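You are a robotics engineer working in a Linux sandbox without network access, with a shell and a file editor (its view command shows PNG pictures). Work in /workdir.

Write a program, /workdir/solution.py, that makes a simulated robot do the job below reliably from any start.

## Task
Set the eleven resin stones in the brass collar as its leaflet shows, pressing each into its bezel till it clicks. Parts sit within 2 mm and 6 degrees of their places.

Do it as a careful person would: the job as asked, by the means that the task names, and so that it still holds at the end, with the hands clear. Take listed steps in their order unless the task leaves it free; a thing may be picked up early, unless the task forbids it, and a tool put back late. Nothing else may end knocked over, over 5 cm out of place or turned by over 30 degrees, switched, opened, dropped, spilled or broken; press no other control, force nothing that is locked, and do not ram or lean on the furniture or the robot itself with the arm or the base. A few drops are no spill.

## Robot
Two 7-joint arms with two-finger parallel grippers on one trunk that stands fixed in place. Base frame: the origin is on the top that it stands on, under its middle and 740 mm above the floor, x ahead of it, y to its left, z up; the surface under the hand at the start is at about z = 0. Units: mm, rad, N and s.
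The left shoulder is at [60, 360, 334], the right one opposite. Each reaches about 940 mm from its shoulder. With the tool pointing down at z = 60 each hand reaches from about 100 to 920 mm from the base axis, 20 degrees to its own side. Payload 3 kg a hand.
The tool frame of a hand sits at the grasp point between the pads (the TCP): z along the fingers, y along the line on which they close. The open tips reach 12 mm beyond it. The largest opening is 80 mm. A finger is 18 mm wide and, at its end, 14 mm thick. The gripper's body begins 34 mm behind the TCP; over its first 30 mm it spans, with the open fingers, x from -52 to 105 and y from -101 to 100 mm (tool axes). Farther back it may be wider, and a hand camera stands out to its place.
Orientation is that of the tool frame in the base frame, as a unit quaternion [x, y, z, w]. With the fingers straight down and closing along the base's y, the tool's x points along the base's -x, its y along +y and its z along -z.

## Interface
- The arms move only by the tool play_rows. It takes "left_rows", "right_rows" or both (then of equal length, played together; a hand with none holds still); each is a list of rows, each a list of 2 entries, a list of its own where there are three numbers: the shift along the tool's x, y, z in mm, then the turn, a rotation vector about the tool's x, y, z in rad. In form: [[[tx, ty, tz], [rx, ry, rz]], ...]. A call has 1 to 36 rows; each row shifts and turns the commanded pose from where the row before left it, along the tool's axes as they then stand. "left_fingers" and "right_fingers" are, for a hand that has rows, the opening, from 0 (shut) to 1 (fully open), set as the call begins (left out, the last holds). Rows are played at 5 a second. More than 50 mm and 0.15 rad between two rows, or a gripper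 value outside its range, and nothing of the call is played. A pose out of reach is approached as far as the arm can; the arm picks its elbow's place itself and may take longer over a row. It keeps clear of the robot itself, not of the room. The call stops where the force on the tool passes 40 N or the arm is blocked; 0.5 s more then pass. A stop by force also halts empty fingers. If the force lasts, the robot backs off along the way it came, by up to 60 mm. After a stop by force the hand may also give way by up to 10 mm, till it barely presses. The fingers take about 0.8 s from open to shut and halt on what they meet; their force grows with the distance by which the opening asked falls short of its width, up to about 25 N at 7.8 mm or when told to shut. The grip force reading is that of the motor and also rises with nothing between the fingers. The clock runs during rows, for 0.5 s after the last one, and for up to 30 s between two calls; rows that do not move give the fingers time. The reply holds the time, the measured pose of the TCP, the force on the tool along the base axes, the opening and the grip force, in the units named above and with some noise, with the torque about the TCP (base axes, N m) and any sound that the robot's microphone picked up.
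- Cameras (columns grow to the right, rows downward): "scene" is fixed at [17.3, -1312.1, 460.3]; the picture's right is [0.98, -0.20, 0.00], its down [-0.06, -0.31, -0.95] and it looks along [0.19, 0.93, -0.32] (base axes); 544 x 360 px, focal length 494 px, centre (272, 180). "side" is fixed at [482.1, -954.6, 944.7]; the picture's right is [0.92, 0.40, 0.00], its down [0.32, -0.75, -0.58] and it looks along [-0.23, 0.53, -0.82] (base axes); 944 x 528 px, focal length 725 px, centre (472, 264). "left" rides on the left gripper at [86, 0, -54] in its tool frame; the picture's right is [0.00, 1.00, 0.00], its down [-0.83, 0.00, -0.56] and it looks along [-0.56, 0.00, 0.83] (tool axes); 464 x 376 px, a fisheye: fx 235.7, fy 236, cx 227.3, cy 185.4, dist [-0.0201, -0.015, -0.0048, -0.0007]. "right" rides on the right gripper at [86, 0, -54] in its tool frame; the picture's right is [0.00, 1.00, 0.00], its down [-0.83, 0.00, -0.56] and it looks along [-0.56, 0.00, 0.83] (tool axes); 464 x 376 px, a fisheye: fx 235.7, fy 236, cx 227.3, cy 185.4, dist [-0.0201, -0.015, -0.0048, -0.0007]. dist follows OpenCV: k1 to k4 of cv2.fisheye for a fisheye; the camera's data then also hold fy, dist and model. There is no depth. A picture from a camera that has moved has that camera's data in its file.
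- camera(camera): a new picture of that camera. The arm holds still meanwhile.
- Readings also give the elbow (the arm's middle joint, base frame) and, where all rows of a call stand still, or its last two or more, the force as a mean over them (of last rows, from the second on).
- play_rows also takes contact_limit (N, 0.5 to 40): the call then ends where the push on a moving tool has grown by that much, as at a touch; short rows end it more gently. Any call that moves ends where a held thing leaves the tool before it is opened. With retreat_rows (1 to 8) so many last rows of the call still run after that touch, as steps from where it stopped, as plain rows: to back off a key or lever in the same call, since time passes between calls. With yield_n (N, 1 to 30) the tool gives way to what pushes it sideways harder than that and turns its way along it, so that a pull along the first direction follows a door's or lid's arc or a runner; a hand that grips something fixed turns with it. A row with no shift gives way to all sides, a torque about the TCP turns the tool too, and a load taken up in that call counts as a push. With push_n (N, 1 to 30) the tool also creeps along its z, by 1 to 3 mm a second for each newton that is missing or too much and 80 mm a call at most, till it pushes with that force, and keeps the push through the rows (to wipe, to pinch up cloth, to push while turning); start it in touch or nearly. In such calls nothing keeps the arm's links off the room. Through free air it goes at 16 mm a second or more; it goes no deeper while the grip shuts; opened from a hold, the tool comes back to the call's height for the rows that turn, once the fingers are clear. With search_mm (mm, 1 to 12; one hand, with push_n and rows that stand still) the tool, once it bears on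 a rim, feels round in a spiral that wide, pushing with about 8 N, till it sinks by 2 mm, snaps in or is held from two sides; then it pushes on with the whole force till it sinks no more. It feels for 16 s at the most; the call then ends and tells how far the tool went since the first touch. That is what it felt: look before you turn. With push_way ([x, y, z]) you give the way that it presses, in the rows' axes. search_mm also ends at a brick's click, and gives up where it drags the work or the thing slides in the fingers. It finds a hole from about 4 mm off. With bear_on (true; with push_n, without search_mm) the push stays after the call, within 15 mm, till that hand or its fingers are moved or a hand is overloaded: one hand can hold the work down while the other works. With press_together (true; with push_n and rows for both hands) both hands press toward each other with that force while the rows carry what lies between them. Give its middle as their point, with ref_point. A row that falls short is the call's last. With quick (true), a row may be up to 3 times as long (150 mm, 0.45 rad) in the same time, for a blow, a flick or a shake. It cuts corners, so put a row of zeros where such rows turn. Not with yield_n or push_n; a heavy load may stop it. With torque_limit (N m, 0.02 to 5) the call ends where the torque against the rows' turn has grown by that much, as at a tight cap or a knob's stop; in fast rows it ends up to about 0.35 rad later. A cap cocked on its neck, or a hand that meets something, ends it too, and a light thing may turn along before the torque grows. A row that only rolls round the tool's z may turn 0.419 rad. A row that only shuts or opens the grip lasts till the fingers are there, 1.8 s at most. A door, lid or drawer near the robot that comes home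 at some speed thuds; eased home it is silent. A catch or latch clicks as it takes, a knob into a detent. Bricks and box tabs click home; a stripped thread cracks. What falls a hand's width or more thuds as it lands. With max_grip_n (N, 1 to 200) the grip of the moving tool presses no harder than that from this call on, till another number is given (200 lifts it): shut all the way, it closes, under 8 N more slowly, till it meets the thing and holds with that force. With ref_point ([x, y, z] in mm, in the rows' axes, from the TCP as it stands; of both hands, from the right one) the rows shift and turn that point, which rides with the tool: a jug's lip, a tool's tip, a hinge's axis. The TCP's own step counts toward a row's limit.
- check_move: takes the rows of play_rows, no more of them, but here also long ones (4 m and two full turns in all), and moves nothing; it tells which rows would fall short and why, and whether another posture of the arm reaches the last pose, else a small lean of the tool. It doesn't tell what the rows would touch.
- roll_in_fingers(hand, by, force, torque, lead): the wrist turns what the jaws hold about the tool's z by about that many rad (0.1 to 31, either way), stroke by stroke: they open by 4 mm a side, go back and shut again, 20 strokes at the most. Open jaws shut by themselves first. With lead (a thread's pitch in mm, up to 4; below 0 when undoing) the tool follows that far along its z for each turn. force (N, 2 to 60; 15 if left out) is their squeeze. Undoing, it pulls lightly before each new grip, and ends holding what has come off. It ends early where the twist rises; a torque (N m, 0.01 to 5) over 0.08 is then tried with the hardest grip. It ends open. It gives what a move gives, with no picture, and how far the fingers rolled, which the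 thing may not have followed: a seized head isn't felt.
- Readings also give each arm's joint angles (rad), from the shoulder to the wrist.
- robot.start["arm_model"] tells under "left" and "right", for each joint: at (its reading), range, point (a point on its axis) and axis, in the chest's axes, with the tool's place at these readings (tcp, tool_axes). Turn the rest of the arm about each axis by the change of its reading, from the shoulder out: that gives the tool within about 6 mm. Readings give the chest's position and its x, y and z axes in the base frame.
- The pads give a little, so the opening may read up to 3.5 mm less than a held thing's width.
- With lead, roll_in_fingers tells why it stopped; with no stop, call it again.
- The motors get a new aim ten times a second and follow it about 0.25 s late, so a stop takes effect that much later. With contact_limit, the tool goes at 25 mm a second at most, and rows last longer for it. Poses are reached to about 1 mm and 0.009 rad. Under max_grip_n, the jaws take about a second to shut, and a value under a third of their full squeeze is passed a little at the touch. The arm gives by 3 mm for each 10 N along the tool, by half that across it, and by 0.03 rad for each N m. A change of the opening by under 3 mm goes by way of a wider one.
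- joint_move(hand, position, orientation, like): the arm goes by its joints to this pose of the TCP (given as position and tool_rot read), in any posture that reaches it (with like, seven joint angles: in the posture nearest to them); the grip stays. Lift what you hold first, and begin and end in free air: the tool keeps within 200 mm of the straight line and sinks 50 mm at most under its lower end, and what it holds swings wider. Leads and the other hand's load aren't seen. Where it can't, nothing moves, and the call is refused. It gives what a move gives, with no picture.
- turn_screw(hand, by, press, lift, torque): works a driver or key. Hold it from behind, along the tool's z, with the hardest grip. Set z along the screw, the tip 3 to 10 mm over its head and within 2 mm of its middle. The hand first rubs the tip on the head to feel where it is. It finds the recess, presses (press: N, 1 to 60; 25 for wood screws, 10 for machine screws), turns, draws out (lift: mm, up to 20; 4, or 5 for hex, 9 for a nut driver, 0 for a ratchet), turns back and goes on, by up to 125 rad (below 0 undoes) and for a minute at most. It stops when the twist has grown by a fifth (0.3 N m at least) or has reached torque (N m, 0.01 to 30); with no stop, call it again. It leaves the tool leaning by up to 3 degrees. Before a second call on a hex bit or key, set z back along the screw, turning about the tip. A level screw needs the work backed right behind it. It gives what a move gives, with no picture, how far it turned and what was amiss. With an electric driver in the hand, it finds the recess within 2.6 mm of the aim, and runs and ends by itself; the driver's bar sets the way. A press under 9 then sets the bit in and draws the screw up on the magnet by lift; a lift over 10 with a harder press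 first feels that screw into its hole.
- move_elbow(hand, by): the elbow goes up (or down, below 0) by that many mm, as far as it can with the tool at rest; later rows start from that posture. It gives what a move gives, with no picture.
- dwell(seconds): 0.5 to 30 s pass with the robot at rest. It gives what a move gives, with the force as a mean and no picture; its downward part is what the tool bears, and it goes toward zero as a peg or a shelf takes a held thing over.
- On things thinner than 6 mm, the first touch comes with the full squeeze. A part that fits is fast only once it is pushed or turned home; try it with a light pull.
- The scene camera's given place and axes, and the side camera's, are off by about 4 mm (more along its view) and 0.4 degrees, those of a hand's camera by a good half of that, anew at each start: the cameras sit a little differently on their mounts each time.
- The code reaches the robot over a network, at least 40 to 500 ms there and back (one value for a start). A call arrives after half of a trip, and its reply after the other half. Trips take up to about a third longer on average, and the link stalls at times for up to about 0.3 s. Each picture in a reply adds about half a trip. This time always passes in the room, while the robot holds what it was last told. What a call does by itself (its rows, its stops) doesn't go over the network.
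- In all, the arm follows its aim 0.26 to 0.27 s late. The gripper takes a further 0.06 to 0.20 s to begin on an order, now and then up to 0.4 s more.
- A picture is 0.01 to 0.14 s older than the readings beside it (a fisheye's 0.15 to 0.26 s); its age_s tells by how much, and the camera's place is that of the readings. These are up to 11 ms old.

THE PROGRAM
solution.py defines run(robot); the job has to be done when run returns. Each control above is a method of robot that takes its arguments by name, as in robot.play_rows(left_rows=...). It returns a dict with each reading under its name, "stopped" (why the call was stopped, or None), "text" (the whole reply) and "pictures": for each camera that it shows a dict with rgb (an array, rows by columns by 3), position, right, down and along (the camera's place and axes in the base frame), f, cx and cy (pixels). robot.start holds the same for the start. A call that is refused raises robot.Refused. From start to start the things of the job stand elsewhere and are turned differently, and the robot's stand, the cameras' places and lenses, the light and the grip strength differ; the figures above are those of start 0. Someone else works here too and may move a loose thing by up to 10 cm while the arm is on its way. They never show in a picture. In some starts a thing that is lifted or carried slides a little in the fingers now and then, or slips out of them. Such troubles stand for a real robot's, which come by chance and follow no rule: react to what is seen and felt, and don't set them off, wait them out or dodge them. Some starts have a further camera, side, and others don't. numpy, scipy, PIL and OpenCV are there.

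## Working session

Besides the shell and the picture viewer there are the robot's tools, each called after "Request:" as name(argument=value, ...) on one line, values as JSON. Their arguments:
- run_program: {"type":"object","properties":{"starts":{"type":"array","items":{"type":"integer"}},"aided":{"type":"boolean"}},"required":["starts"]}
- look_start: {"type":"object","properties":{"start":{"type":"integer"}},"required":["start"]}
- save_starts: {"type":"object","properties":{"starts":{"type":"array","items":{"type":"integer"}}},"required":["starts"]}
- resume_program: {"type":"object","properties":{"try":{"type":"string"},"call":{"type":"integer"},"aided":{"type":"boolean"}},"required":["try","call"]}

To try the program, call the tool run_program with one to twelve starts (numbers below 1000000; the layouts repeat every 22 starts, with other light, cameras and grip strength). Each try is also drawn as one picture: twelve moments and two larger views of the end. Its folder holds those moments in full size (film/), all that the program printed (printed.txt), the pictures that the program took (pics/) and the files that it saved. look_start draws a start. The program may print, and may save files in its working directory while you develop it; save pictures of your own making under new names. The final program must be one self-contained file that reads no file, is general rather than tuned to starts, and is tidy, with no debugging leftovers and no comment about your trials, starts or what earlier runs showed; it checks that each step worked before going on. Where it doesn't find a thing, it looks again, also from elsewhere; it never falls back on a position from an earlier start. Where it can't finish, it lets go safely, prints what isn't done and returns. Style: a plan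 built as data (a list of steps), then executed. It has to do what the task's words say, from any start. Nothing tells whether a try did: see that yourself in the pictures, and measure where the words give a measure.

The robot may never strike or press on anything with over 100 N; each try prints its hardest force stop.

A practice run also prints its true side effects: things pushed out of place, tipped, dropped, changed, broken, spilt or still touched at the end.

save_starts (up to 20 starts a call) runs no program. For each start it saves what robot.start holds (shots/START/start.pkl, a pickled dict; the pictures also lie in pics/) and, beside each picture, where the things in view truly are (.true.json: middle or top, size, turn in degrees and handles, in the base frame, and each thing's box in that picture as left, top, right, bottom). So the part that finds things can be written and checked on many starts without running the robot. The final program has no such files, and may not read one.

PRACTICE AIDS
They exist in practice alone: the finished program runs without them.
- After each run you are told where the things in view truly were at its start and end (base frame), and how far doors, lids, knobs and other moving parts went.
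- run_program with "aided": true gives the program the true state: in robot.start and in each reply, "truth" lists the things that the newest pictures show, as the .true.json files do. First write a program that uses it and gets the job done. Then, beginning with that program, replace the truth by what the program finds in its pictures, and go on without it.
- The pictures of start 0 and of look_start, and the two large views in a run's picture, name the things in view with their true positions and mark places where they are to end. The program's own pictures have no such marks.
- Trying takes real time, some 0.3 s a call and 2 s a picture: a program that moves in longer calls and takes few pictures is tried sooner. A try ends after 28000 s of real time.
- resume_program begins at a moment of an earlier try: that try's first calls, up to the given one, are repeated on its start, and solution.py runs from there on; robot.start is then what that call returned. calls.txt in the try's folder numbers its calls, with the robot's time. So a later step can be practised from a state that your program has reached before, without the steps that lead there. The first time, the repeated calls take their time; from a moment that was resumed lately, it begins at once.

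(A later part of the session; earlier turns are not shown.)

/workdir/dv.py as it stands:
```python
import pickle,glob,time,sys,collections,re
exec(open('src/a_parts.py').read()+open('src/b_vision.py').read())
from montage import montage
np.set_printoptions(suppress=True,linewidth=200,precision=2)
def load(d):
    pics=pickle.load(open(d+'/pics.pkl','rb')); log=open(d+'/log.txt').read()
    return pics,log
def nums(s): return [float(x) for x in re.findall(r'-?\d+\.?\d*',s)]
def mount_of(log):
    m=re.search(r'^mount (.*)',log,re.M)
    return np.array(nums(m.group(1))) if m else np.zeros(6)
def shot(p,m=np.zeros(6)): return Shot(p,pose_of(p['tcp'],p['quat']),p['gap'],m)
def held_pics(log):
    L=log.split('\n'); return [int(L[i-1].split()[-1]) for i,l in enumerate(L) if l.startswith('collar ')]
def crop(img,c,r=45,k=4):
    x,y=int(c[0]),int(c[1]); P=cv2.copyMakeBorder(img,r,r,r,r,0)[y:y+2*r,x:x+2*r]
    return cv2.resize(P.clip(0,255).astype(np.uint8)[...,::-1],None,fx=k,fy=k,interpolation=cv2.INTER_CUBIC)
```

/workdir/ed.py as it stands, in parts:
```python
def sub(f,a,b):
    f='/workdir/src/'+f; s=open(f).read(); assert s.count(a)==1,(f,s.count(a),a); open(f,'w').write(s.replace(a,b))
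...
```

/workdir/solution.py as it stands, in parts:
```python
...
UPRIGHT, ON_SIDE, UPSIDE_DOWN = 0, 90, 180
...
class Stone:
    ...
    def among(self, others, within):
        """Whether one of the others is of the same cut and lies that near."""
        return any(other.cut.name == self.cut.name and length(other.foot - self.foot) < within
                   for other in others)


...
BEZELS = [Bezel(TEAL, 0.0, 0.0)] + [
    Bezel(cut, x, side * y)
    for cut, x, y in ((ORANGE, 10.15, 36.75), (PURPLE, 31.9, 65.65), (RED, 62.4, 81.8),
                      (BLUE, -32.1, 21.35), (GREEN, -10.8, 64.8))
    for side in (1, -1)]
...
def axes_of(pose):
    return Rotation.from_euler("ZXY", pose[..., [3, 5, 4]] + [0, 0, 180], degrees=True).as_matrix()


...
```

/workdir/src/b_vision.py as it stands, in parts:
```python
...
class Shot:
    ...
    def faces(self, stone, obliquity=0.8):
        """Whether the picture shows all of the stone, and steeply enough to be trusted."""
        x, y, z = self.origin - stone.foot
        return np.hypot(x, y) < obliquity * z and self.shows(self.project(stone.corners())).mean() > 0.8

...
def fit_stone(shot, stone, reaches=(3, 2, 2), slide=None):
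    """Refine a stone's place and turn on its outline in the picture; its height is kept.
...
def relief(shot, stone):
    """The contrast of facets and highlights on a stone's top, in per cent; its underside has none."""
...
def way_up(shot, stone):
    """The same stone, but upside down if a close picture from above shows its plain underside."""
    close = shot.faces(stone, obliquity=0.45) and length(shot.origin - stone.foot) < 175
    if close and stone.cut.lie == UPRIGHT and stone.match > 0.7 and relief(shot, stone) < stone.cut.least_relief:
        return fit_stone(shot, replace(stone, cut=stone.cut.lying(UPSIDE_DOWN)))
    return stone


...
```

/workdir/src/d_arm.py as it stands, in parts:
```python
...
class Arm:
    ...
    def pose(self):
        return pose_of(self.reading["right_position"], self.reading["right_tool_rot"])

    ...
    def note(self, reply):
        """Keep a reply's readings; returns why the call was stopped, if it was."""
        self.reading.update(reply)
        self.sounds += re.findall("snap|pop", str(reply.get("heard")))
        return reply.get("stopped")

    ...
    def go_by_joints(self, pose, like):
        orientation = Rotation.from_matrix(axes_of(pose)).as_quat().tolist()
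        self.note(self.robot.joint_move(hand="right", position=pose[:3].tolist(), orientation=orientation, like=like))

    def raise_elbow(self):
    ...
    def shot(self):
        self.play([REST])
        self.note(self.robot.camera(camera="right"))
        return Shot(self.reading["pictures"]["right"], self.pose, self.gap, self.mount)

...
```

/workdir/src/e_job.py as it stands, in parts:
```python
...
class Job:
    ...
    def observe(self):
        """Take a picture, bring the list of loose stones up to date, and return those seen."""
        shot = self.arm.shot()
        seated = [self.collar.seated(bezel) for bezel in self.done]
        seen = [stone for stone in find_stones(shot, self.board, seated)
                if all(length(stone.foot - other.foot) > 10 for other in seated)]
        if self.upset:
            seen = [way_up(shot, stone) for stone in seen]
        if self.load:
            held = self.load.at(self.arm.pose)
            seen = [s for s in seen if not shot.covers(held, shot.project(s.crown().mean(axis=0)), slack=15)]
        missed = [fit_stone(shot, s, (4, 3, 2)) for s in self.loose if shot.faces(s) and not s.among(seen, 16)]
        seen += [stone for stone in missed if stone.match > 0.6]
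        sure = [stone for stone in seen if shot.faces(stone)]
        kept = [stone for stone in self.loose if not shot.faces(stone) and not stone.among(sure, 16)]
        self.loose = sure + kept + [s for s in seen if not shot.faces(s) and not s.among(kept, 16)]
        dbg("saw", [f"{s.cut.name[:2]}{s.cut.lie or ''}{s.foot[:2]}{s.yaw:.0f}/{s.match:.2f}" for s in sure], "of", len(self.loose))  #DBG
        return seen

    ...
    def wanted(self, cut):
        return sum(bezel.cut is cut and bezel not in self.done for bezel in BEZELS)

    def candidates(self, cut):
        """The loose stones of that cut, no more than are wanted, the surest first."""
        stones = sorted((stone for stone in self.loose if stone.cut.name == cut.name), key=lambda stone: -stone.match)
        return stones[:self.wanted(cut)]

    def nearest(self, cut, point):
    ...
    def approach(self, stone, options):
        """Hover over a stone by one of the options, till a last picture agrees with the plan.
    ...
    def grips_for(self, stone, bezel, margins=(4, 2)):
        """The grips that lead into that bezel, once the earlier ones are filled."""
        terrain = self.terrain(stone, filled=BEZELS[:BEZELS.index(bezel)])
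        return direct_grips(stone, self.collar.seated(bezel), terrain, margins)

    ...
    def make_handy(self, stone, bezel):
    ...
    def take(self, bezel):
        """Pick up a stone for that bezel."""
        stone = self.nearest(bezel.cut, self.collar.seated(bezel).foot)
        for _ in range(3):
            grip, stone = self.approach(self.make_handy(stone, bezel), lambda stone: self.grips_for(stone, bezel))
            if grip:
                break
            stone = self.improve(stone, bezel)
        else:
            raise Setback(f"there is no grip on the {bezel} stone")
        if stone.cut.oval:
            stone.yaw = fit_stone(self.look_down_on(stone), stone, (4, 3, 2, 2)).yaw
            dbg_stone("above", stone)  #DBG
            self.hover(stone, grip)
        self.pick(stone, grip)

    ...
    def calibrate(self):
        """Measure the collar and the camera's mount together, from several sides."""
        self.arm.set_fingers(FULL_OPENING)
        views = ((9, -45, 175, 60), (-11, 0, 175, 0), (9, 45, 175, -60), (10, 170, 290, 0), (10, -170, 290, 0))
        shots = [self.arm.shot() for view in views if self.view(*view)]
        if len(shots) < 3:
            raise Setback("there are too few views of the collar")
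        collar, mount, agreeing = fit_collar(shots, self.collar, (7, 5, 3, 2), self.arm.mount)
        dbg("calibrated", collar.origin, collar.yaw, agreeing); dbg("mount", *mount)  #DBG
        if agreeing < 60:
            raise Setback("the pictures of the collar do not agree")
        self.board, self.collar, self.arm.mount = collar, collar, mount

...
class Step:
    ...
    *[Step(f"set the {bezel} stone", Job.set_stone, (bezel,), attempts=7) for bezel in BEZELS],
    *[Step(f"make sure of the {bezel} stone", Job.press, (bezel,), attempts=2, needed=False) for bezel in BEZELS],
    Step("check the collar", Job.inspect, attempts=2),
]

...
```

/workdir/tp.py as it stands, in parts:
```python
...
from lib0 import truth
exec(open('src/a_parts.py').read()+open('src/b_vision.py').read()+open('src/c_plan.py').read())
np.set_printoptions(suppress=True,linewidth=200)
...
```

```bash
cd /workdir && python - <<'E'
from ed import *
sub('b_vision.py','''    if close and stone.cut.lie == UPRIGHT and stone.match > 0.7 and relief(shot, stone) < stone.cut.least_relief:
''','''    clear = close and stone.cut.lie == UPRIGHT and stone.match > 0.7
    if clear and relief(shot, stone) < stone.cut.least_relief:
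''')
sub('d_arm.py','''        orientation = Rotation.from_matrix(axes_of(pose)).as_quat().tolist()
        self.note(self.robot.joint_move(hand="right", position=pose[:3].tolist(), orientation=orientation, like=like))
''','''        position, orientation = pose[:3].tolist(), Rotation.from_matrix(axes_of(pose)).as_quat().tolist()
        self.note(self.robot.joint_move(hand="right", position=position, orientation=orientation, like=like))
''')
sub('e_job.py','''        missed = [fit_stone(shot, s, (4, 3, 2)) for s in self.loose if shot.faces(s) and not s.among(seen, 16)]
''','''        missed = [fit_stone(shot, stone, (4, 3, 2)) for stone in self.loose
                  if shot.faces(stone) and not stone.among(seen, 16)]
''')
sub('e_job.py','''        stones = sorted((stone for stone in self.loose if stone.cut.name == cut.name), key=lambda stone: -stone.match)
        return stones[:self.wanted(cut)]
''','''        stones = [stone for stone in self.loose if stone.cut.name == cut.name]
        return sorted(stones, key=lambda stone: -stone.match)[:self.wanted(cut)]
''')
sub('e_job.py','''            grip, stone = self.approach(self.make_handy(stone, bezel), lambda stone: self.grips_for(stone, bezel))
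''','''            stone = self.make_handy(stone, bezel)
            grip, stone = self.approach(stone, lambda stone: self.grips_for(stone, bezel))
''')
sub('e_job.py','''        views = ((9, -45, 175, 60), (-11, 0, 175, 0), (9, 45, 175, -60), (10, 170, 290, 0), (10, -170, 290, 0))
''','''        views = ((9, -45, 175, 60), (-11, 0, 175, 0), (9, 45, 175, -60), (10, 170, 290), (10, -170, 290))
''')
sub('e_job.py','''    *[Step(f"make sure of the {bezel} stone", Job.press, (bezel,), attempts=2, needed=False) for bezel in BEZELS],
''','''    *[Step(f"make sure of the {bezel} stone", Job.press, (bezel,), attempts=2, needed=False)
      for bezel in BEZELS],
''')
E
./build.sh final; awk 'length>110{print FNR": "$0}' solution.py; cp solution.py final_v1.py
```

```text
1624 solution.py
```

Request:
run_program(starts=[308,309,310,311,312,313,314,315,316,317,318,327], aided=false)

```text
start 308: the program ran to its end; ended at 782 s after 479 calls; force stops 0; side effects: none; picture: runs/037_start308/film.png
truly, at the start (base frame, mm): oval teal stone middle [162.0, -589.0, 6.0], turned -56.0 degrees; square orange stone middle [194.0, -284.0, 6.0], turned -83.0 degrees; square orange stone middle [170.0, -543.0, 6.0], turned -151.0 degrees; oval purple stone middle [399.0, -570.0, 6.0], turned -37.0 degrees; oval purple stone middle [344.0, -118.0, 6.0], turned -152.0 degrees; round red stone middle [198.0, -438.0, 6.0], turned -68.0 degrees; round red stone middle [407.0, -198.0, 6.0], turned -82.0 degrees; round blue stone middle [279.0, -239.0, 6.0], turned -51.0 degrees; round blue stone middle [330.0, -628.0, 6.0], turned -83.0 degrees; six-sided green stone middle [361.0, -250.0, 6.0], turned -53.0 degrees; six-sided green stone middle [408.0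, -156.0, 6.0], turned -11.0 degrees; loom leaflet middle [614.0, 205.0, 133.0], turned -90.0 degrees; vial stopper middle [95.0, -814.0, 9.0], turned 90.0 degrees; orange bead vial middle [170.0, -785.0, 23.0], turned -90.0 degrees; green bead vial middle [170.0, -845.0, 23.0], turned -90.0 degrees; vial stopper middle [95.0, -870.0, 9.0], turned 90.0 degrees
truly, at the end (base frame, mm): oval teal stone middle [301.0, -391.0, 30.0], turned 90.0 degrees; square orange stone middle [311.0, -355.0, 29.0], turned -90.0 degrees; square orange stone middle [311.0, -428.0, 29.0], turned -179.0 degrees; oval purple stone middle [333.0, -457.0, 30.0], turned 90.0 degrees; oval purple stone middle [332.0, -325.0, 30.0], turned -89.0 degrees; round red stone middle [364.0, -473.0, 30.0], turned -37.0 degrees; round red stone middle [363.0, -309.0, 30.0], turned -117.0 degrees; round blue stone middle [269.0, -370.0, 30.0], turned -130.0 degrees; round blue stone middle [269.0, -413.0, 30.0], turned -25.0 degrees; six-sided green stone middle [291.0, -456.0, 29.0], turned -89.0 degrees; six-sided green stone middle [290.0, -327.0, 29.0], turned -29.0 degrees; brass collar middle [358.0, -391.0, 23.0], turned -89.0 degrees; collar leaflet middle [588.0, -386.0, 133.0], turned -88.0 degrees; loom leaflet middle [614.0, 205.0, 133.0], turned -90.0 degrees; comb bar middle [365.0, -50.0, 10.0], turned -90.0 degrees; white bead pot middle [475.0, 263.0, 16.0], turned -90.0 degrees
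All eleven stones are set.

start 309: the program ran to its end; ended at 958 s after 611 calls; force stops 0; side effects: none; picture: runs/037_start309/film.png
truly, at the start (base frame, mm): oval teal stone middle [398.0, -603.0, 6.0], turned 8.0 degrees; square orange stone middle [168.0, -234.0, 6.0], turned -56.0 degrees; square orange stone middle [353.0, -601.0, 6.0], turned -92.0 degrees; oval purple stone middle [292.0, -552.0, 6.0], turned -63.0 degrees; oval purple stone middle [286.0, -254.0, 6.0], turned -161.0 degrees; round red stone middle [199.0, -475.0, 6.0], turned -62.0 degrees; round red stone middle [426.0, -187.0, 6.0], turned -80.0 degrees; round blue stone middle [208.0, -350.0, 6.0], turned -101.0 degrees; round blue stone middle [185.0, -557.0, 6.0], turned -56.0 degrees; six-sided green stone middle [367.0, -236.0, 6.0], turned -71.0 degrees; six-sided green stone middle [291.0, -130.0, 6.0], turned -38.0 degrees; blue thread spool middle [475.0, 90.0, 18.0], turned -90.0 degrees; warp roller middle [373.0, 10.0, 12.0], turned -90.0 degrees; comb bar middle [365.0, -50.0, 10.0], turned -90.0 degrees; vial stopper middle [95.0, -814.0, 9.0], turned 90.0 degrees; orange bead vial middle [170.0, -785.0, 23.0], turned -90.0 degrees
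truly, at the end (base frame, mm): oval teal stone middle [301.0, -388.0, 30.0], turned 89.0 degrees; square orange stone middle [311.0, -352.0, 29.0], turned -90.0 degrees; square orange stone middle [311.0, -425.0, 29.0], turned 179.0 degrees; oval purple stone middle [332.0, -454.0, 30.0], turned -90.0 degrees; oval purple stone middle [334.0, -323.0, 30.0], turned -92.0 degrees; round red stone middle [363.0, -471.0, 30.0], turned -50.0 degrees; round red stone middle [364.0, -307.0, 30.0], turned -84.0 degrees; round blue stone middle [269.0, -367.0, 30.0], turned -110.0 degrees; round blue stone middle [269.0, -409.0, 30.0], turned -6.0 degrees; six-sided green stone middle [290.0, -453.0, 29.0], turned -91.0 degrees; six-sided green stone middle [291.0, -323.0, 29.0], turned -30.0 degrees; collar leaflet middle [591.0, -337.0, 133.0], turned -93.0 degrees; brass collar middle [358.0, -389.0, 23.0], turned -91.0 degrees; loom leaflet middle [614.0, 205.0, 133.0], turned -90.0 degrees; comb bar middle [365.0, -50.0, 10.0], turned -90.0 degrees; white bead pot middle [475.0, 263.0, 16.0], turned -90.0 degrees
lay out the green stones: stopped in row 13 (right hand): the held thing left the tool; the commanded pose is now the measured one
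set the left red stone: the red stone slipped out of the fingers
set the left red stone: stopped in row 10 (right hand): the held thing left the tool; the commanded pose is now the measured one
All eleven stones are set.

start 310: the program ran to its end; ended at 782 s after 492 calls; force stops 0; side effects: none; picture: runs/037_start310/film.png
truly, at the start (base frame, mm): oval teal stone middle [336.0, -626.0, 6.0], turned -6.0 degrees; square orange stone middle [138.0, -252.0, 6.0], turned -91.0 degrees; square orange stone middle [189.0, -514.0, 6.0], turned -133.0 degrees; oval purple stone middle [268.0, -580.0, 6.0], turned -85.0 degrees; oval purple stone middle [259.0, -125.0, 6.0], turned -137.0 degrees; round red stone middle [321.0, -535.0, 6.0], turned -58.0 degrees; round red stone middle [357.0, -140.0, 6.0], turned -59.0 degrees; round blue stone middle [277.0, -170.0, 6.0], turned -106.0 degrees; round blue stone middle [171.0, -605.0, 6.0], turned -97.0 degrees; six-sided green stone middle [385.0, -236.0, 6.0], turned -85.0 degrees; six-sided green stone middle [160.0, -179.0, 6.0], turned -59.0 degrees; collar leaflet middle [596.0, -346.0, 133.0], turned -90.0 degrees; brass collar middle [358.0, -390.0, 23.0], turned -90.0 degrees; blue thread spool middle [475.0, 90.0, 18.0], turned -90.0 degrees; loom leaflet middle [614.0, 205.0, 133.0], turned -90.0 degrees; warp roller middle [373.0, 10.0, 12.0], turned -90.0 degrees
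truly, at the end (base frame, mm): oval teal stone middle [302.0, -389.0, 30.0], turned 90.0 degrees; square orange stone middle [312.0, -352.0, 29.0], turned 0.0 degrees; square orange stone middle [312.0, -426.0, 29.0], turned -180.0 degrees; oval purple stone middle [334.0, -455.0, 30.0], turned -90.0 degrees; oval purple stone middle [334.0, -323.0, 30.0], turned -89.0 degrees; round red stone middle [364.0, -471.0, 30.0], turned -12.0 degrees; round red stone middle [364.0, -307.0, 30.0], turned -146.0 degrees; round blue stone middle [270.0, -368.0, 30.0], turned -148.0 degrees; round blue stone middle [270.0, -410.0, 30.0], turned -44.0 degrees; six-sided green stone middle [291.0, -454.0, 29.0], turned -150.0 degrees; six-sided green stone middle [291.0, -324.0, 29.0], turned -149.0 degrees; brass collar middle [359.0, -389.0, 23.0], turned -90.0 degrees; collar leaflet middle [596.0, -346.0, 133.0], turned -90.0 degrees; loom leaflet middle [614.0, 205.0, 133.0], turned -90.0 degrees; comb bar middle [365.0, -50.0, 10.0], turned -90.0 degrees; white bead pot middle [475.0, 263.0, 16.0], turned -90.0 degrees
set the left orange stone: the fingers shut to 0 mm on the orange stone
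All eleven stones are set.

start 311: the program ran to its end; ended at 927 s after 594 calls; force stops 0; side effects: none; picture: runs/037_start311/film.png
truly, at the start (base frame, mm): oval teal stone middle [411.0, -441.0, 6.0], turned -40.0 degrees; square orange stone middle [118.0, -78.0, 6.0], turned -72.0 degrees; square orange stone middle [170.0, -250.0, 6.0], turned -120.0 degrees; oval purple stone middle [352.0, -356.0, 6.0], turned -46.0 degrees; oval purple stone middle [202.0, -79.0, 6.0], turned -154.0 degrees; round red stone middle [167.0, -350.0, 6.0], turned -81.0 degrees; round red stone middle [365.0, -41.0, 6.0], turned -117.0 degrees; round blue stone middle [265.0, -45.0, 6.0], turned -80.0 degrees; round blue stone middle [195.0, -294.0, 6.0], turned -81.0 degrees; six-sided green stone middle [419.0, -5.0, 6.0], turned -98.0 degrees; six-sided green stone middle [284.0, 49.0, 6.0], turned -20.0 degrees; collar leaflet middle [586.0, -169.0, 133.0], turned -91.0 degrees; brass collar middle [358.0, -190.0, 23.0], turned -90.0 degrees; comb bar middle [365.0, 150.0, 10.0], turned -90.0 degrees; clasp tin middle [290.0, -585.0, 9.0], turned -90.0 degrees; purple bead vial middle [290.0, -645.0, 23.0], turned -90.0 degrees
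truly, at the end (base frame, mm): oval teal stone middle [302.0, -191.0, 30.0], turned -89.0 degrees; square orange stone middle [312.0, -154.0, 29.0], turned 0.0 degrees; square orange stone middle [312.0, -227.0, 29.0], turned -90.0 degrees; oval purple stone middle [334.0, -125.0, 30.0], turned -90.0 degrees; oval purple stone middle [334.0, -256.0, 30.0], turned -91.0 degrees; round red stone middle [364.0, -272.0, 30.0], turned -68.0 degrees; round red stone middle [364.0, -109.0, 30.0], turned -158.0 degrees; round blue stone middle [270.0, -169.0, 30.0], turned -156.0 degrees; round blue stone middle [270.0, -212.0, 30.0], turned -44.0 degrees; six-sided green stone middle [291.0, -255.0, 29.0], turned -90.0 degrees; six-sided green stone middle [291.0, -126.0, 29.0], turned -31.0 degrees; brass collar middle [359.0, -191.0, 23.0], turned -90.0 degrees; collar leaflet middle [586.0, -169.0, 133.0], turned -91.0 degrees; loom leaflet middle [614.0, 405.0, 133.0], turned -90.0 degrees; blue thread spool middle [475.0, 290.0, 18.0], turned -90.0 degrees; clasp tin middle [290.0, -585.0, 9.0], turned -90.0 degrees
All eleven stones are set.

start 312: the program ran to its end; ended at 849 s after 564 calls; force stops 0; side effects: none; picture: runs/037_start312/film.png
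truly, at the start (base frame, mm): oval teal stone middle [414.0, -412.0, 6.0], turned -43.0 degrees; square orange stone middle [194.0, -132.0, 6.0], turned -57.0 degrees; square orange stone middle [309.0, -355.0, 6.0], turned -142.0 degrees; oval purple stone middle [400.0, -340.0, 6.0], turned -28.0 degrees; oval purple stone middle [110.0, -81.0, 6.0], turned -165.0 degrees; round red stone middle [162.0, -257.0, 6.0], turned -108.0 degrees; round red stone middle [252.0, -50.0, 6.0], turned -58.0 degrees; round blue stone middle [314.0, 0.0, 6.0], turned -88.0 degrees; round blue stone middle [285.0, -403.0, 6.0], turned -95.0 degrees; six-sided green stone middle [357.0, -5.0, 6.0], turned -99.0 degrees; six-sided green stone middle [394.0, 75.0, 6.0], turned -23.0 degrees; collar leaflet middle [587.0, -249.0, 133.0], turned -89.0 degrees; clasp tin middle [290.0, -585.0, 9.0], turned -90.0 degrees; purple bead vial middle [290.0, -645.0, 23.0], turned -90.0 degrees; teal bead vial middle [230.0, -585.0, 23.0], turned -90.0 degrees; comb bar middle [365.0, 150.0, 10.0], turned -90.0 degrees
truly, at the end (base frame, mm): oval teal stone middle [301.0, -191.0, 30.0], turned 91.0 degrees; square orange stone middle [311.0, -154.0, 29.0], turned 0.0 degrees; square orange stone middle [311.0, -228.0, 29.0], turned -90.0 degrees; oval purple stone middle [333.0, -257.0, 30.0], turned -89.0 degrees; oval purple stone middle [333.0, -125.0, 30.0], turned -89.0 degrees; round red stone middle [364.0, -273.0, 30.0], turned -152.0 degrees; round red stone middle [363.0, -109.0, 30.0], turned -161.0 degrees; round blue stone middle [269.0, -170.0, 30.0], turned -129.0 degrees; round blue stone middle [269.0, -213.0, 30.0], turned -44.0 degrees; six-sided green stone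 middle [291.0, -256.0, 29.0], turned -89.0 degrees; six-sided green stone middle [290.0, -126.0, 29.0], turned -29.0 degrees; collar leaflet middle [587.0, -249.0, 133.0], turned -89.0 degrees; brass collar middle [358.0, -191.0, 23.0], turned -90.0 degrees; loom leaflet middle [614.0, 405.0, 133.0], turned -90.0 degrees; blue thread spool middle [475.0, 290.0, 18.0], turned -90.0 degrees; clasp tin middle [290.0, -585.0, 9.0], turned -90.0 degrees
All eleven stones are set.

start 313: the program ran to its end; ended at 763 s after 532 calls; force stops 0; side effects: none; picture: runs/037_start313/film.png
truly, at the start (base frame, mm): oval teal stone middle [429.0, -580.0, 6.0], turned -32.0 degrees; square orange stone middle [293.0, -195.0, 6.0], turned -72.0 degrees; square orange stone middle [218.0, -504.0, 6.0], turned -154.0 degrees; oval purple stone middle [376.0, -543.0, 6.0], turned -37.0 degrees; oval purple stone middle [161.0, -197.0, 6.0], turned -129.0 degrees; round red stone middle [192.0, -596.0, 6.0], turned -106.0 degrees; round red stone middle [328.0, -229.0, 6.0], turned -98.0 degrees; round blue stone middle [156.0, -248.0, 6.0], turned -98.0 degrees; round blue stone middle [302.0, -605.0, 6.0], turned -117.0 degrees; six-sided green stone middle [407.0, -187.0, 6.0], turned -53.0 degrees; six-sided green stone middle [368.0, -246.0, 6.0], turned -26.0 degrees; brass collar middle [358.0, -390.0, 23.0], turned -90.0 degrees; collar leaflet middle [597.0, -374.0, 133.0], turned -87.0 degrees; clasp tin middle [290.0, -785.0, 9.0], turned -90.0 degrees; blue thread spool middle [475.0, 90.0, 18.0], turned -90.0 degrees; teal bead vial middle [230.0, -785.0, 23.0], turned -90.0 degrees
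truly, at the end (base frame, mm): oval teal stone middle [301.0, -391.0, 30.0], turned 93.0 degrees; square orange stone middle [310.0, -355.0, 29.0], turned -90.0 degrees; square orange stone middle [311.0, -428.0, 29.0], turned 90.0 degrees; oval purple stone middle [334.0, -457.0, 30.0], turned -87.0 degrees; oval purple stone middle [332.0, -325.0, 30.0], turned -91.0 degrees; round red stone middle [364.0, -472.0, 30.0], turned -81.0 degrees; round red stone middle [362.0, -309.0, 30.0], turned -136.0 degrees; round blue stone middle [269.0, -413.0, 30.0], turned -159.0 degrees; round blue stone middle [268.0, -371.0, 30.0], turned -71.0 degrees; six-sided green stone middle [289.0, -327.0, 29.0], turned -89.0 degrees; six-sided green stone middle [291.0, -456.0, 29.0], turned -90.0 degrees; brass collar middle [358.0, -391.0, 23.0], turned -89.0 degrees; collar leaflet middle [597.0, -374.0, 133.0], turned -87.0 degrees; loom leaflet middle [614.0, 205.0, 133.0], turned -90.0 degrees; comb bar middle [365.0, -50.0, 10.0], turned -90.0 degrees; white bead pot middle [475.0, 263.0, 16.0], turned -90.0 degrees
All eleven stones are set.

start 314: the program ran to its end; ended at 1016 s after 561 calls; force stops 0; side effects: none; picture: runs/037_start314/film.png
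truly, at the start (base frame, mm): oval teal stone middle [362.0, -638.0, 6.0], turned -40.0 degrees; square orange stone middle [147.0, -230.0, 6.0], turned -84.0 degrees; square orange stone middle [309.0, -591.0, 6.0], turned -143.0 degrees; oval purple stone middle [334.0, -541.0, 6.0], turned -53.0 degrees; oval purple stone middle [248.0, -216.0, 6.0], turned -170.0 degrees; round red stone middle [205.0, -519.0, 6.0], turned -114.0 degrees; round red stone middle [402.0, -192.0, 6.0], turned -74.0 degrees; round blue stone middle [180.0, -349.0, 6.0], turned -100.0 degrees; round blue stone middle [179.0, -578.0, 6.0], turned -110.0 degrees; six-sided green stone middle [354.0, -236.0, 6.0], turned -63.0 degrees; six-sided green stone middle [290.0, -163.0, 6.0], turned -51.0 degrees; vial stopper middle [95.0, -814.0, 9.0], turned 90.0 degrees; orange bead vial middle [170.0, -785.0, 23.0], turned -90.0 degrees; vial stopper middle [95.0, -870.0, 9.0], turned 90.0 degrees; green bead vial middle [170.0, -845.0, 23.0], turned -90.0 degrees; blue thread spool middle [475.0, 90.0, 18.0], turned -90.0 degrees
truly, at the end (base frame, mm): oval teal stone middle [301.0, -388.0, 30.0], turned -90.0 degrees; square orange stone middle [311.0, -352.0, 29.0], turned 179.0 degrees; square orange stone middle [311.0, -425.0, 29.0], turned 180.0 degrees; oval purple stone middle [332.0, -454.0, 30.0], turned -90.0 degrees; oval purple stone middle [334.0, -323.0, 30.0], turned 89.0 degrees; round red stone middle [363.0, -471.0, 30.0], turned -117.0 degrees; round red stone middle [364.0, -307.0, 30.0], turned -109.0 degrees; round blue stone middle [269.0, -367.0, 30.0], turned -165.0 degrees; round blue stone middle [269.0, -409.0, 30.0], turned 34.0 degrees; six-sided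 green stone middle [291.0, -323.0, 29.0], turned -151.0 degrees; six-sided green stone middle [290.0, -453.0, 29.0], turned -91.0 degrees; brass collar middle [358.0, -389.0, 23.0], turned -91.0 degrees; collar leaflet middle [591.0, -424.0, 133.0], turned -92.0 degrees; loom leaflet middle [614.0, 205.0, 133.0], turned -90.0 degrees; comb bar middle [365.0, -50.0, 10.0], turned -90.0 degrees; white bead pot middle [475.0, 263.0, 16.0], turned -90.0 degrees
set the right blue stone: stopped in row 10 (right hand): the held thing left the tool; the commanded pose is now the measured one
All eleven stones are set.

start 315: the program ran to its end; ended at 1175 s after 676 calls; force stops 0; side effects: none; picture: runs/037_start315/film.png
truly, at the start (base frame, mm): oval teal stone middle [415.0, -643.0, 6.0], turned -43.0 degrees; square orange stone middle [135.0, -258.0, 6.0], turned -39.0 degrees; square orange stone middle [173.0, -549.0, 6.0], turned -137.0 degrees; oval purple stone middle [362.0, -595.0, 6.0], turned -31.0 degrees; oval purple stone middle [200.0, -201.0, 6.0], turned -148.0 degrees; round red stone middle [254.0, -524.0, 6.0], turned -120.0 degrees; round red stone middle [242.0, -205.0, 6.0], turned -126.0 degrees; round blue stone middle [216.0, -257.0, 6.0], turned -80.0 degrees; round blue stone middle [215.0, -602.0, 6.0], turned -126.0 degrees; six-sided green stone middle [371.0, -210.0, 6.0], turned -92.0 degrees; six-sided green stone middle [423.0, -211.0, 6.0], turned -17.0 degrees; vial stopper middle [95.0, -814.0, 9.0], turned 90.0 degrees; orange bead vial middle [170.0, -785.0, 23.0], turned -90.0 degrees; vial stopper middle [95.0, -870.0, 9.0], turned 90.0 degrees; green bead vial middle [170.0, -845.0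, 23.0], turned -90.0 degrees; loom leaflet middle [614.0, 205.0, 133.0], turned -90.0 degrees
truly, at the end (base frame, mm): oval teal stone middle [300.0, -392.0, 30.0], turned -89.0 degrees; square orange stone middle [310.0, -355.0, 29.0], turned -89.0 degrees; square orange stone middle [311.0, -428.0, 29.0], turned -178.0 degrees; oval purple stone middle [333.0, -457.0, 30.0], turned 91.0 degrees; oval purple stone middle [331.0, -325.0, 30.0], turned 90.0 degrees; round red stone middle [364.0, -472.0, 30.0], turned -63.0 degrees; round red stone middle [361.0, -309.0, 30.0], turned -174.0 degrees; round blue stone middle [268.0, -371.0, 30.0], turned -69.0 degrees; round blue stone middle [269.0, -413.0, 30.0], turned -90.0 degrees; six-sided green stone middle [291.0, -457.0, 29.0], turned -89.0 degrees; six-sided green stone middle [288.0, -327.0, 29.0], turned -29.0 degrees; brass collar middle [357.0, -390.0, 23.0], turned -89.0 degrees; collar leaflet middle [599.0, -368.0, 133.0], turned -92.0 degrees; loom leaflet middle [614.0, 205.0, 133.0], turned -90.0 degrees; comb bar middle [365.0, -50.0, 10.0], turned -90.0 degrees; white bead pot middle [475.0, 263.0, 16.0], turned -90.0 degrees
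set the right orange stone: stopped in row 9 (right hand): the held thing left the tool; the commanded pose is now the measured one
set the right orange stone: stopped in row 1 (right hand): the held thing left the tool; the commanded pose is now the measured one
set the right orange stone: stopped in row 11 (right hand): the held thing left the tool; the commanded pose is now the measured one
set the left purple stone: stopped in row 29 (right hand): the arm was blocked (arm near the robot's body); the commanded pose is now the measured one
All eleven stones are set.

start 316: the program ran to its end; ended at 1136 s after 694 calls; force stops 0; side effects: none; picture: runs/037_start316/film.png
truly, at the start (base frame, mm): oval teal stone middle [277.0, -625.0, 6.0], turned -56.0 degrees; square orange stone middle [148.0, -276.0, 6.0], turned -76.0 degrees; square orange stone middle [310.0, -580.0, 6.0], turned -109.0 degrees; oval purple stone middle [278.0, -538.0, 6.0], turned -12.0 degrees; oval purple stone middle [364.0, -245.0, 6.0], turned -114.0 degrees; round red stone middle [214.0, -462.0, 6.0], turned -93.0 degrees; round red stone middle [321.0, -235.0, 6.0], turned -106.0 degrees; round blue stone middle [185.0, -333.0, 6.0], turned -86.0 degrees; round blue stone middle [186.0, -575.0, 6.0], turned -80.0 degrees; six-sided green stone middle [394.0, -180.0, 6.0], turned -42.0 degrees; six-sided green stone middle [180.0, -193.0, 6.0], turned -52.0 degrees; vial stopper middle [95.0, -814.0, 9.0], turned 90.0 degrees; orange bead vial middle [170.0, -785.0, 23.0], turned -90.0 degrees; green bead vial middle [170.0, -845.0, 23.0], turned -90.0 degrees; vial stopper middle [95.0, -870.0, 9.0], turned 90.0 degrees; teal bead vial middle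 [230.0, -785.0, 23.0], turned -90.0 degrees
truly, at the end (base frame, mm): oval teal stone middle [301.0, -388.0, 30.0], turned -89.0 degrees; square orange stone middle [312.0, -352.0, 29.0], turned -1.0 degrees; square orange stone middle [311.0, -425.0, 29.0], turned 180.0 degrees; oval purple stone middle [334.0, -323.0, 30.0], turned -91.0 degrees; oval purple stone middle [333.0, -454.0, 30.0], turned -90.0 degrees; round red stone middle [363.0, -471.0, 30.0], turned -110.0 degrees; round red stone middle [364.0, -307.0, 30.0], turned -119.0 degrees; round blue stone middle [269.0, -367.0, 30.0], turned -138.0 degrees; round blue stone middle [269.0, -410.0, 30.0], turned -29.0 degrees; six-sided green stone middle [291.0, -324.0, 29.0], turned 150.0 degrees; six-sided green stone middle [290.0, -453.0, 29.0], turned -90.0 degrees; brass collar middle [358.0, -389.0, 23.0], turned -90.0 degrees; collar leaflet middle [589.0, -404.0, 133.0], turned -88.0 degrees; loom leaflet middle [614.0, 205.0, 133.0], turned -90.0 degrees; comb bar middle [365.0, -50.0, 10.0], turned -90.0 degrees; white bead pot middle [475.0, 263.0, 16.0], turned -90.0 degrees
set the left purple stone: stopped in row 13 (right hand): the held thing left the tool; the commanded pose is now the measured one
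set the left green stone: stopped in row 14 (right hand): the held thing left the tool; the commanded pose is now the measured one
All eleven stones are set.

start 317: the program ran to its end; ended at 1038 s after 937 calls; force stops 0; side effects: none; picture: runs/037_start317/film.png
truly, at the start (base frame, mm): oval teal stone middle [162.0, -613.0, 6.0], turned 15.0 degrees; square orange stone middle [180.0, -284.0, 6.0], turned -88.0 degrees; square orange stone middle [177.0, -541.0, 6.0], turned -145.0 degrees; oval purple stone middle [357.0, -580.0, 6.0], turned -66.0 degrees; oval purple stone middle [168.0, -203.0, 6.0], turned -114.0 degrees; round red stone middle [311.0, -558.0, 6.0], turned -58.0 degrees; round red stone middle [228.0, -137.0, 6.0], turned -112.0 degrees; round blue stone middle [216.0, -326.0, 6.0], turned -59.0 degrees; round blue stone middle [284.0, -645.0, 6.0], turned -112.0 degrees; six-sided green stone middle [369.0, -223.0, 6.0], turned -85.0 degrees; six-sided green stone middle [394.0, -178.0, 6.0], turned -66.0 degrees; vial stopper middle [95.0, -814.0, 9.0], turned 90.0 degrees; orange bead vial middle [170.0, -785.0, 23.0], turned -90.0 degrees; green bead vial middle [170.0, -845.0, 23.0], turned -90.0 degrees; vial stopper middle [95.0, -870.0, 9.0], turned 90.0 degrees; teal bead vial middle [230.0, -785.0, 23.0], turned -90.0 degrees
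truly, at the end (base frame, mm): oval teal stone middle [300.0, -392.0, 30.0], turned 91.0 degrees; square orange stone middle [310.0, -355.0, 29.0], turned -89.0 degrees; square orange stone middle [311.0, -428.0, 29.0], turned -179.0 degrees; oval purple stone middle [333.0, -457.0, 30.0], turned -89.0 degrees; oval purple stone middle [331.0, -325.0, 30.0], turned 91.0 degrees; round red stone middle [364.0, -472.0, 30.0], turned -61.0 degrees; round red stone middle [361.0, -309.0, 30.0], turned 161.0 degrees; round blue stone middle [268.0, -371.0, 30.0], turned -44.0 degrees; round blue stone middle [268.0, -414.0, 30.0], turned -38.0 degrees; six-sided green stone middle [291.0, -550.0, 11.0], turned -9.0 degrees; six-sided green stone middle [288.0, -327.0, 29.0], turned -149.0 degrees; brass collar middle [357.0, -391.0, 23.0], turned -89.0 degrees; clasp tin middle [290.0, -785.0, 9.0], turned -90.0 degrees; teal bead vial middle [230.0, -785.0, 23.0], turned -90.0 degrees; orange bead vial middle [170.0, -785.0, 23.0], turned -90.0 degrees; purple bead vial middle [290.0, -845.0, 23.0], turned -90.0 degrees
set the right green stone: stopped in row 1 (right hand): the held thing left the tool; the commanded pose is now the measured one
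set the right green stone: there is no place for the green stone
empty the hand: there is no place for the green stone
empty the hand: there is no place for the green stone
empty the hand: there is no place for the green stone
look round: stones not in sight: green
set the right green stone: no green stone is in sight
look round: stones not in sight: green
set the right green stone: no green stone is in sight
look round: stones not in sight: green
set the right green stone: no green stone is in sight
look round: stones not in sight: green
set the right green stone: no green stone is in sight
look round: stones not in sight: green
set the right green stone: no green stone is in sight
look round: stones not in sight: green
Not done: set the right green stone; check the collar

start 318: the program ran to its end; ended at 939 s after 521 calls; force stops 0; side effects: none; picture: runs/037_start318/film.png
truly, at the start (base frame, mm): oval teal stone middle [349.0, -643.0, 6.0], turned -56.0 degrees; square orange stone middle [225.0, -207.0, 6.0], turned -73.0 degrees; square orange stone middle [176.0, -531.0, 6.0], turned -138.0 degrees; oval purple stone middle [350.0, -527.0, 6.0], turned -41.0 degrees; oval purple stone middle [154.0, -223.0, 6.0], turned -141.0 degrees; round red stone middle [310.0, -550.0, 6.0], turned -93.0 degrees; round red stone middle [360.0, -185.0, 6.0], turned -91.0 degrees; round blue stone middle [344.0, -224.0, 6.0], turned -128.0 degrees; round blue stone middle [300.0, -612.0, 6.0], turned -124.0 degrees; six-sided green stone middle [422.0, -208.0, 6.0], turned -65.0 degrees; six-sided green stone middle [296.0, -146.0, 6.0], turned -34.0 degrees; brass collar middle [358.0, -390.0, 23.0], turned -90.0 degrees; collar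 leaflet middle [592.0, -439.0, 133.0], turned -89.0 degrees; blue thread spool middle [475.0, 90.0, 18.0], turned -90.0 degrees; comb bar middle [365.0, -50.0, 10.0], turned -90.0 degrees; warp roller middle [373.0, 10.0, 12.0], turned -90.0 degrees
truly, at the end (base frame, mm): oval teal stone middle [301.0, -388.0, 30.0], turned -90.0 degrees; square orange stone middle [312.0, -352.0, 29.0], turned -90.0 degrees; square orange stone middle [311.0, -425.0, 29.0], turned 179.0 degrees; oval purple stone middle [332.0, -454.0, 30.0], turned -90.0 degrees; oval purple stone middle [334.0, -323.0, 30.0], turned 88.0 degrees; round red stone middle [363.0, -471.0, 30.0], turned -91.0 degrees; round red stone middle [364.0, -307.0, 30.0], turned -140.0 degrees; round blue stone middle [269.0, -367.0, 30.0], turned -148.0 degrees; round blue stone middle [269.0, -409.0, 30.0], turned -83.0 degrees; six-sided green stone middle [290.0, -453.0, 29.0], turned -90.0 degrees; six-sided green stone middle [291.0, -323.0, 29.0], turned -151.0 degrees; brass collar middle [358.0, -389.0, 23.0], turned -91.0 degrees; collar leaflet middle [592.0, -439.0, 133.0], turned -89.0 degrees; loom leaflet middle [614.0, 205.0, 133.0], turned -90.0 degrees; comb bar middle [365.0, -50.0, 10.0], turned -90.0 degrees; white bead pot middle [475.0, 263.0, 16.0], turned -90.0 degrees
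lay out the green stones: the green stone slipped out of the fingers
lay out the green stones: stopped in row 10 (right hand): the held thing left the tool; the commanded pose is now the measured one
All eleven stones are set.

start 327: the program ran to its end; ended at 870 s after 561 calls; force stops 0; side effects: none; picture: runs/037_start327/film.png
truly, at the start (base frame, mm): oval teal stone middle [382.0, -444.0, 6.0], turned -58.0 degrees; square orange stone middle [354.0, -13.0, 6.0], turned -52.0 degrees; square orange stone middle [317.0, -407.0, 6.0], turned -113.0 degrees; oval purple stone middle [296.0, -348.0, 6.0], turned -80.0 degrees; oval purple stone middle [161.0, 44.0, 6.0], turned -162.0 degrees; round red stone middle [107.0, -257.0, 6.0], turned -68.0 degrees; round red stone middle [239.0, -28.0, 6.0], turned -78.0 degrees; round blue stone middle [201.0, -140.0, 6.0], turned -62.0 degrees; round blue stone middle [182.0, -284.0, 6.0], turned -105.0 degrees; six-sided green stone middle [436.0, 0.0, 6.0], turned -81.0 degrees; six-sided green stone middle [167.0, -57.0, 6.0], turned -45.0 degrees; collar leaflet middle [602.0, -175.0, 133.0], turned -87.0 degrees; clasp tin middle [290.0, -585.0, 9.0], turned -90.0 degrees; purple bead vial middle [290.0, -645.0, 23.0], turned -90.0 degrees; teal bead vial middle [230.0, -585.0, 23.0], turned -90.0 degrees; brass collar middle [358.0, -190.0, 23.0], turned -90.0 degrees
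truly, at the end (base frame, mm): oval teal stone middle [301.0, -189.0, 30.0], turned -91.0 degrees; square orange stone middle [311.0, -152.0, 29.0], turned -1.0 degrees; square orange stone middle [311.0, -226.0, 29.0], turned 0.0 degrees; oval purple stone middle [332.0, -255.0, 30.0], turned -91.0 degrees; oval purple stone middle [333.0, -123.0, 30.0], turned -90.0 degrees; round red stone middle [362.0, -271.0, 30.0], turned -103.0 degrees; round red stone middle [364.0, -108.0, 30.0], turned -97.0 degrees; round blue stone middle [269.0, -167.0, 30.0], turned -85.0 degrees; round blue stone middle [268.0, -210.0, 30.0], turned -143.0 degrees; six-sided green stone middle [291.0, -124.0, 29.0], turned 30.0 degrees; six-sided green stone middle [289.0, -253.0, 29.0], turned -30.0 degrees; brass collar middle [358.0, -189.0, 23.0], turned -91.0 degrees; collar leaflet middle [602.0, -175.0, 133.0], turned -87.0 degrees; loom leaflet middle [614.0, 405.0, 133.0], turned -90.0 degrees; blue thread spool middle [475.0, 290.0, 18.0], turned -90.0 degrees; clasp tin middle [290.0, -585.0, 9.0], turned -90.0 degrees
All eleven stones are set.
```

View /workdir/runs/037_start317/film.png

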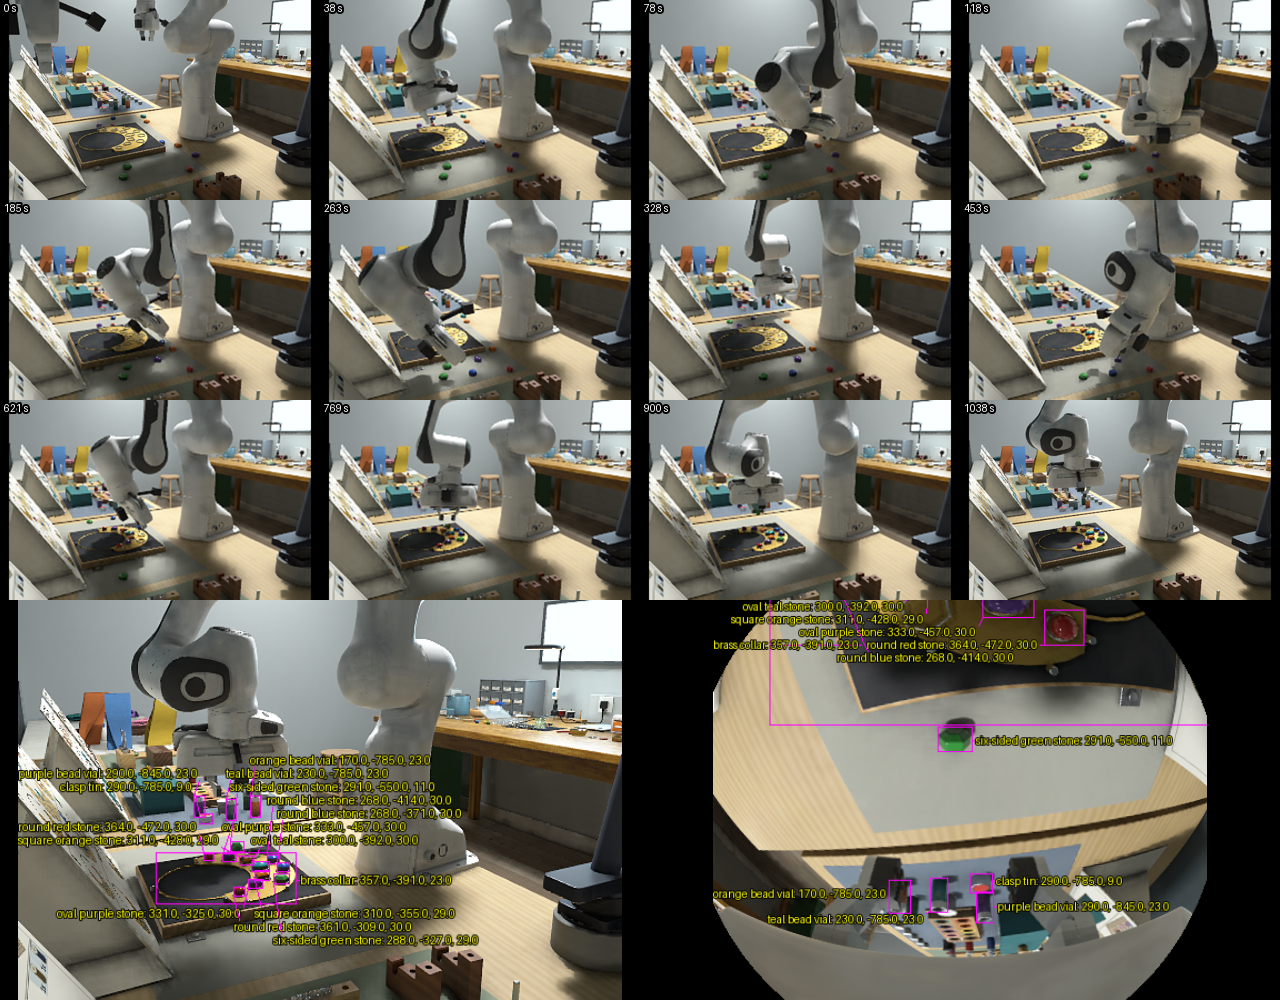

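```bash
cd /workdir; ls runs/037_start317 runs/037_start317/pics | head -30; ls runs/037_start317/pics | wc -l; grep -n "left the tool" runs/037_start317/calls.txt | cut -c1-300; sed -n 1,5p runs/037_start317/calls.txt | cut -c1-400; cat vw.py
```

```text
runs/037_start317:
calls.txt
film
film.png
pics
printed.txt
solution.py

runs/037_start317/pics:
000_left.json
000_left.png
000_right.json
000_right.png
000_scene.json
000_scene.png
000_side.json
000_side.png
007_right.json
007_right.png
021_right.json
021_right.png
026_right.json
026_right.png
031_right.json
031_right.png
035_right.json
035_right.png
040_right.json
040_right.png
045_right.json
146
1 1.3 s play_rows
2 4.1 s play_rows
3 7.7 s joint_move
4 8.8 s play_rows
5 9.8 s play_rows
# vw.py run k1 k2 ... : tile pictures
exec(open('dv.py').read())
d=glob.glob('runs/'+sys.argv[1]+'*')[0]; pics,log=load(d); T=[]
for k in sys.argv[2:]:
    p=pics[int(k)]; im=np.ascontiguousarray(p['rgb'][...,::-1]); im=cv2.resize(im,None,fx=1.5,fy=1.5,interpolation=cv2.INTER_CUBIC); cv2.putText(im,k,(5,20),0,0.7,(0,255,255),2); T.append(im)
    print(k,[(t['name'].split()[-2],t['centre'],t['yaw'],t['tilt']) for t in p.get('truth') or [] if t['name'].endswith('stone') and (t['tilt']>3 or 10<t['centre'][2]<28 or t['centre'][2]>31)])
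T+= [T[0]*0]*(len(T)%2)
cv2.imwrite('v/a.png',np.vstack([np.hstack(T[i:i+2]) for i in range(0,len(T),2)]))
```

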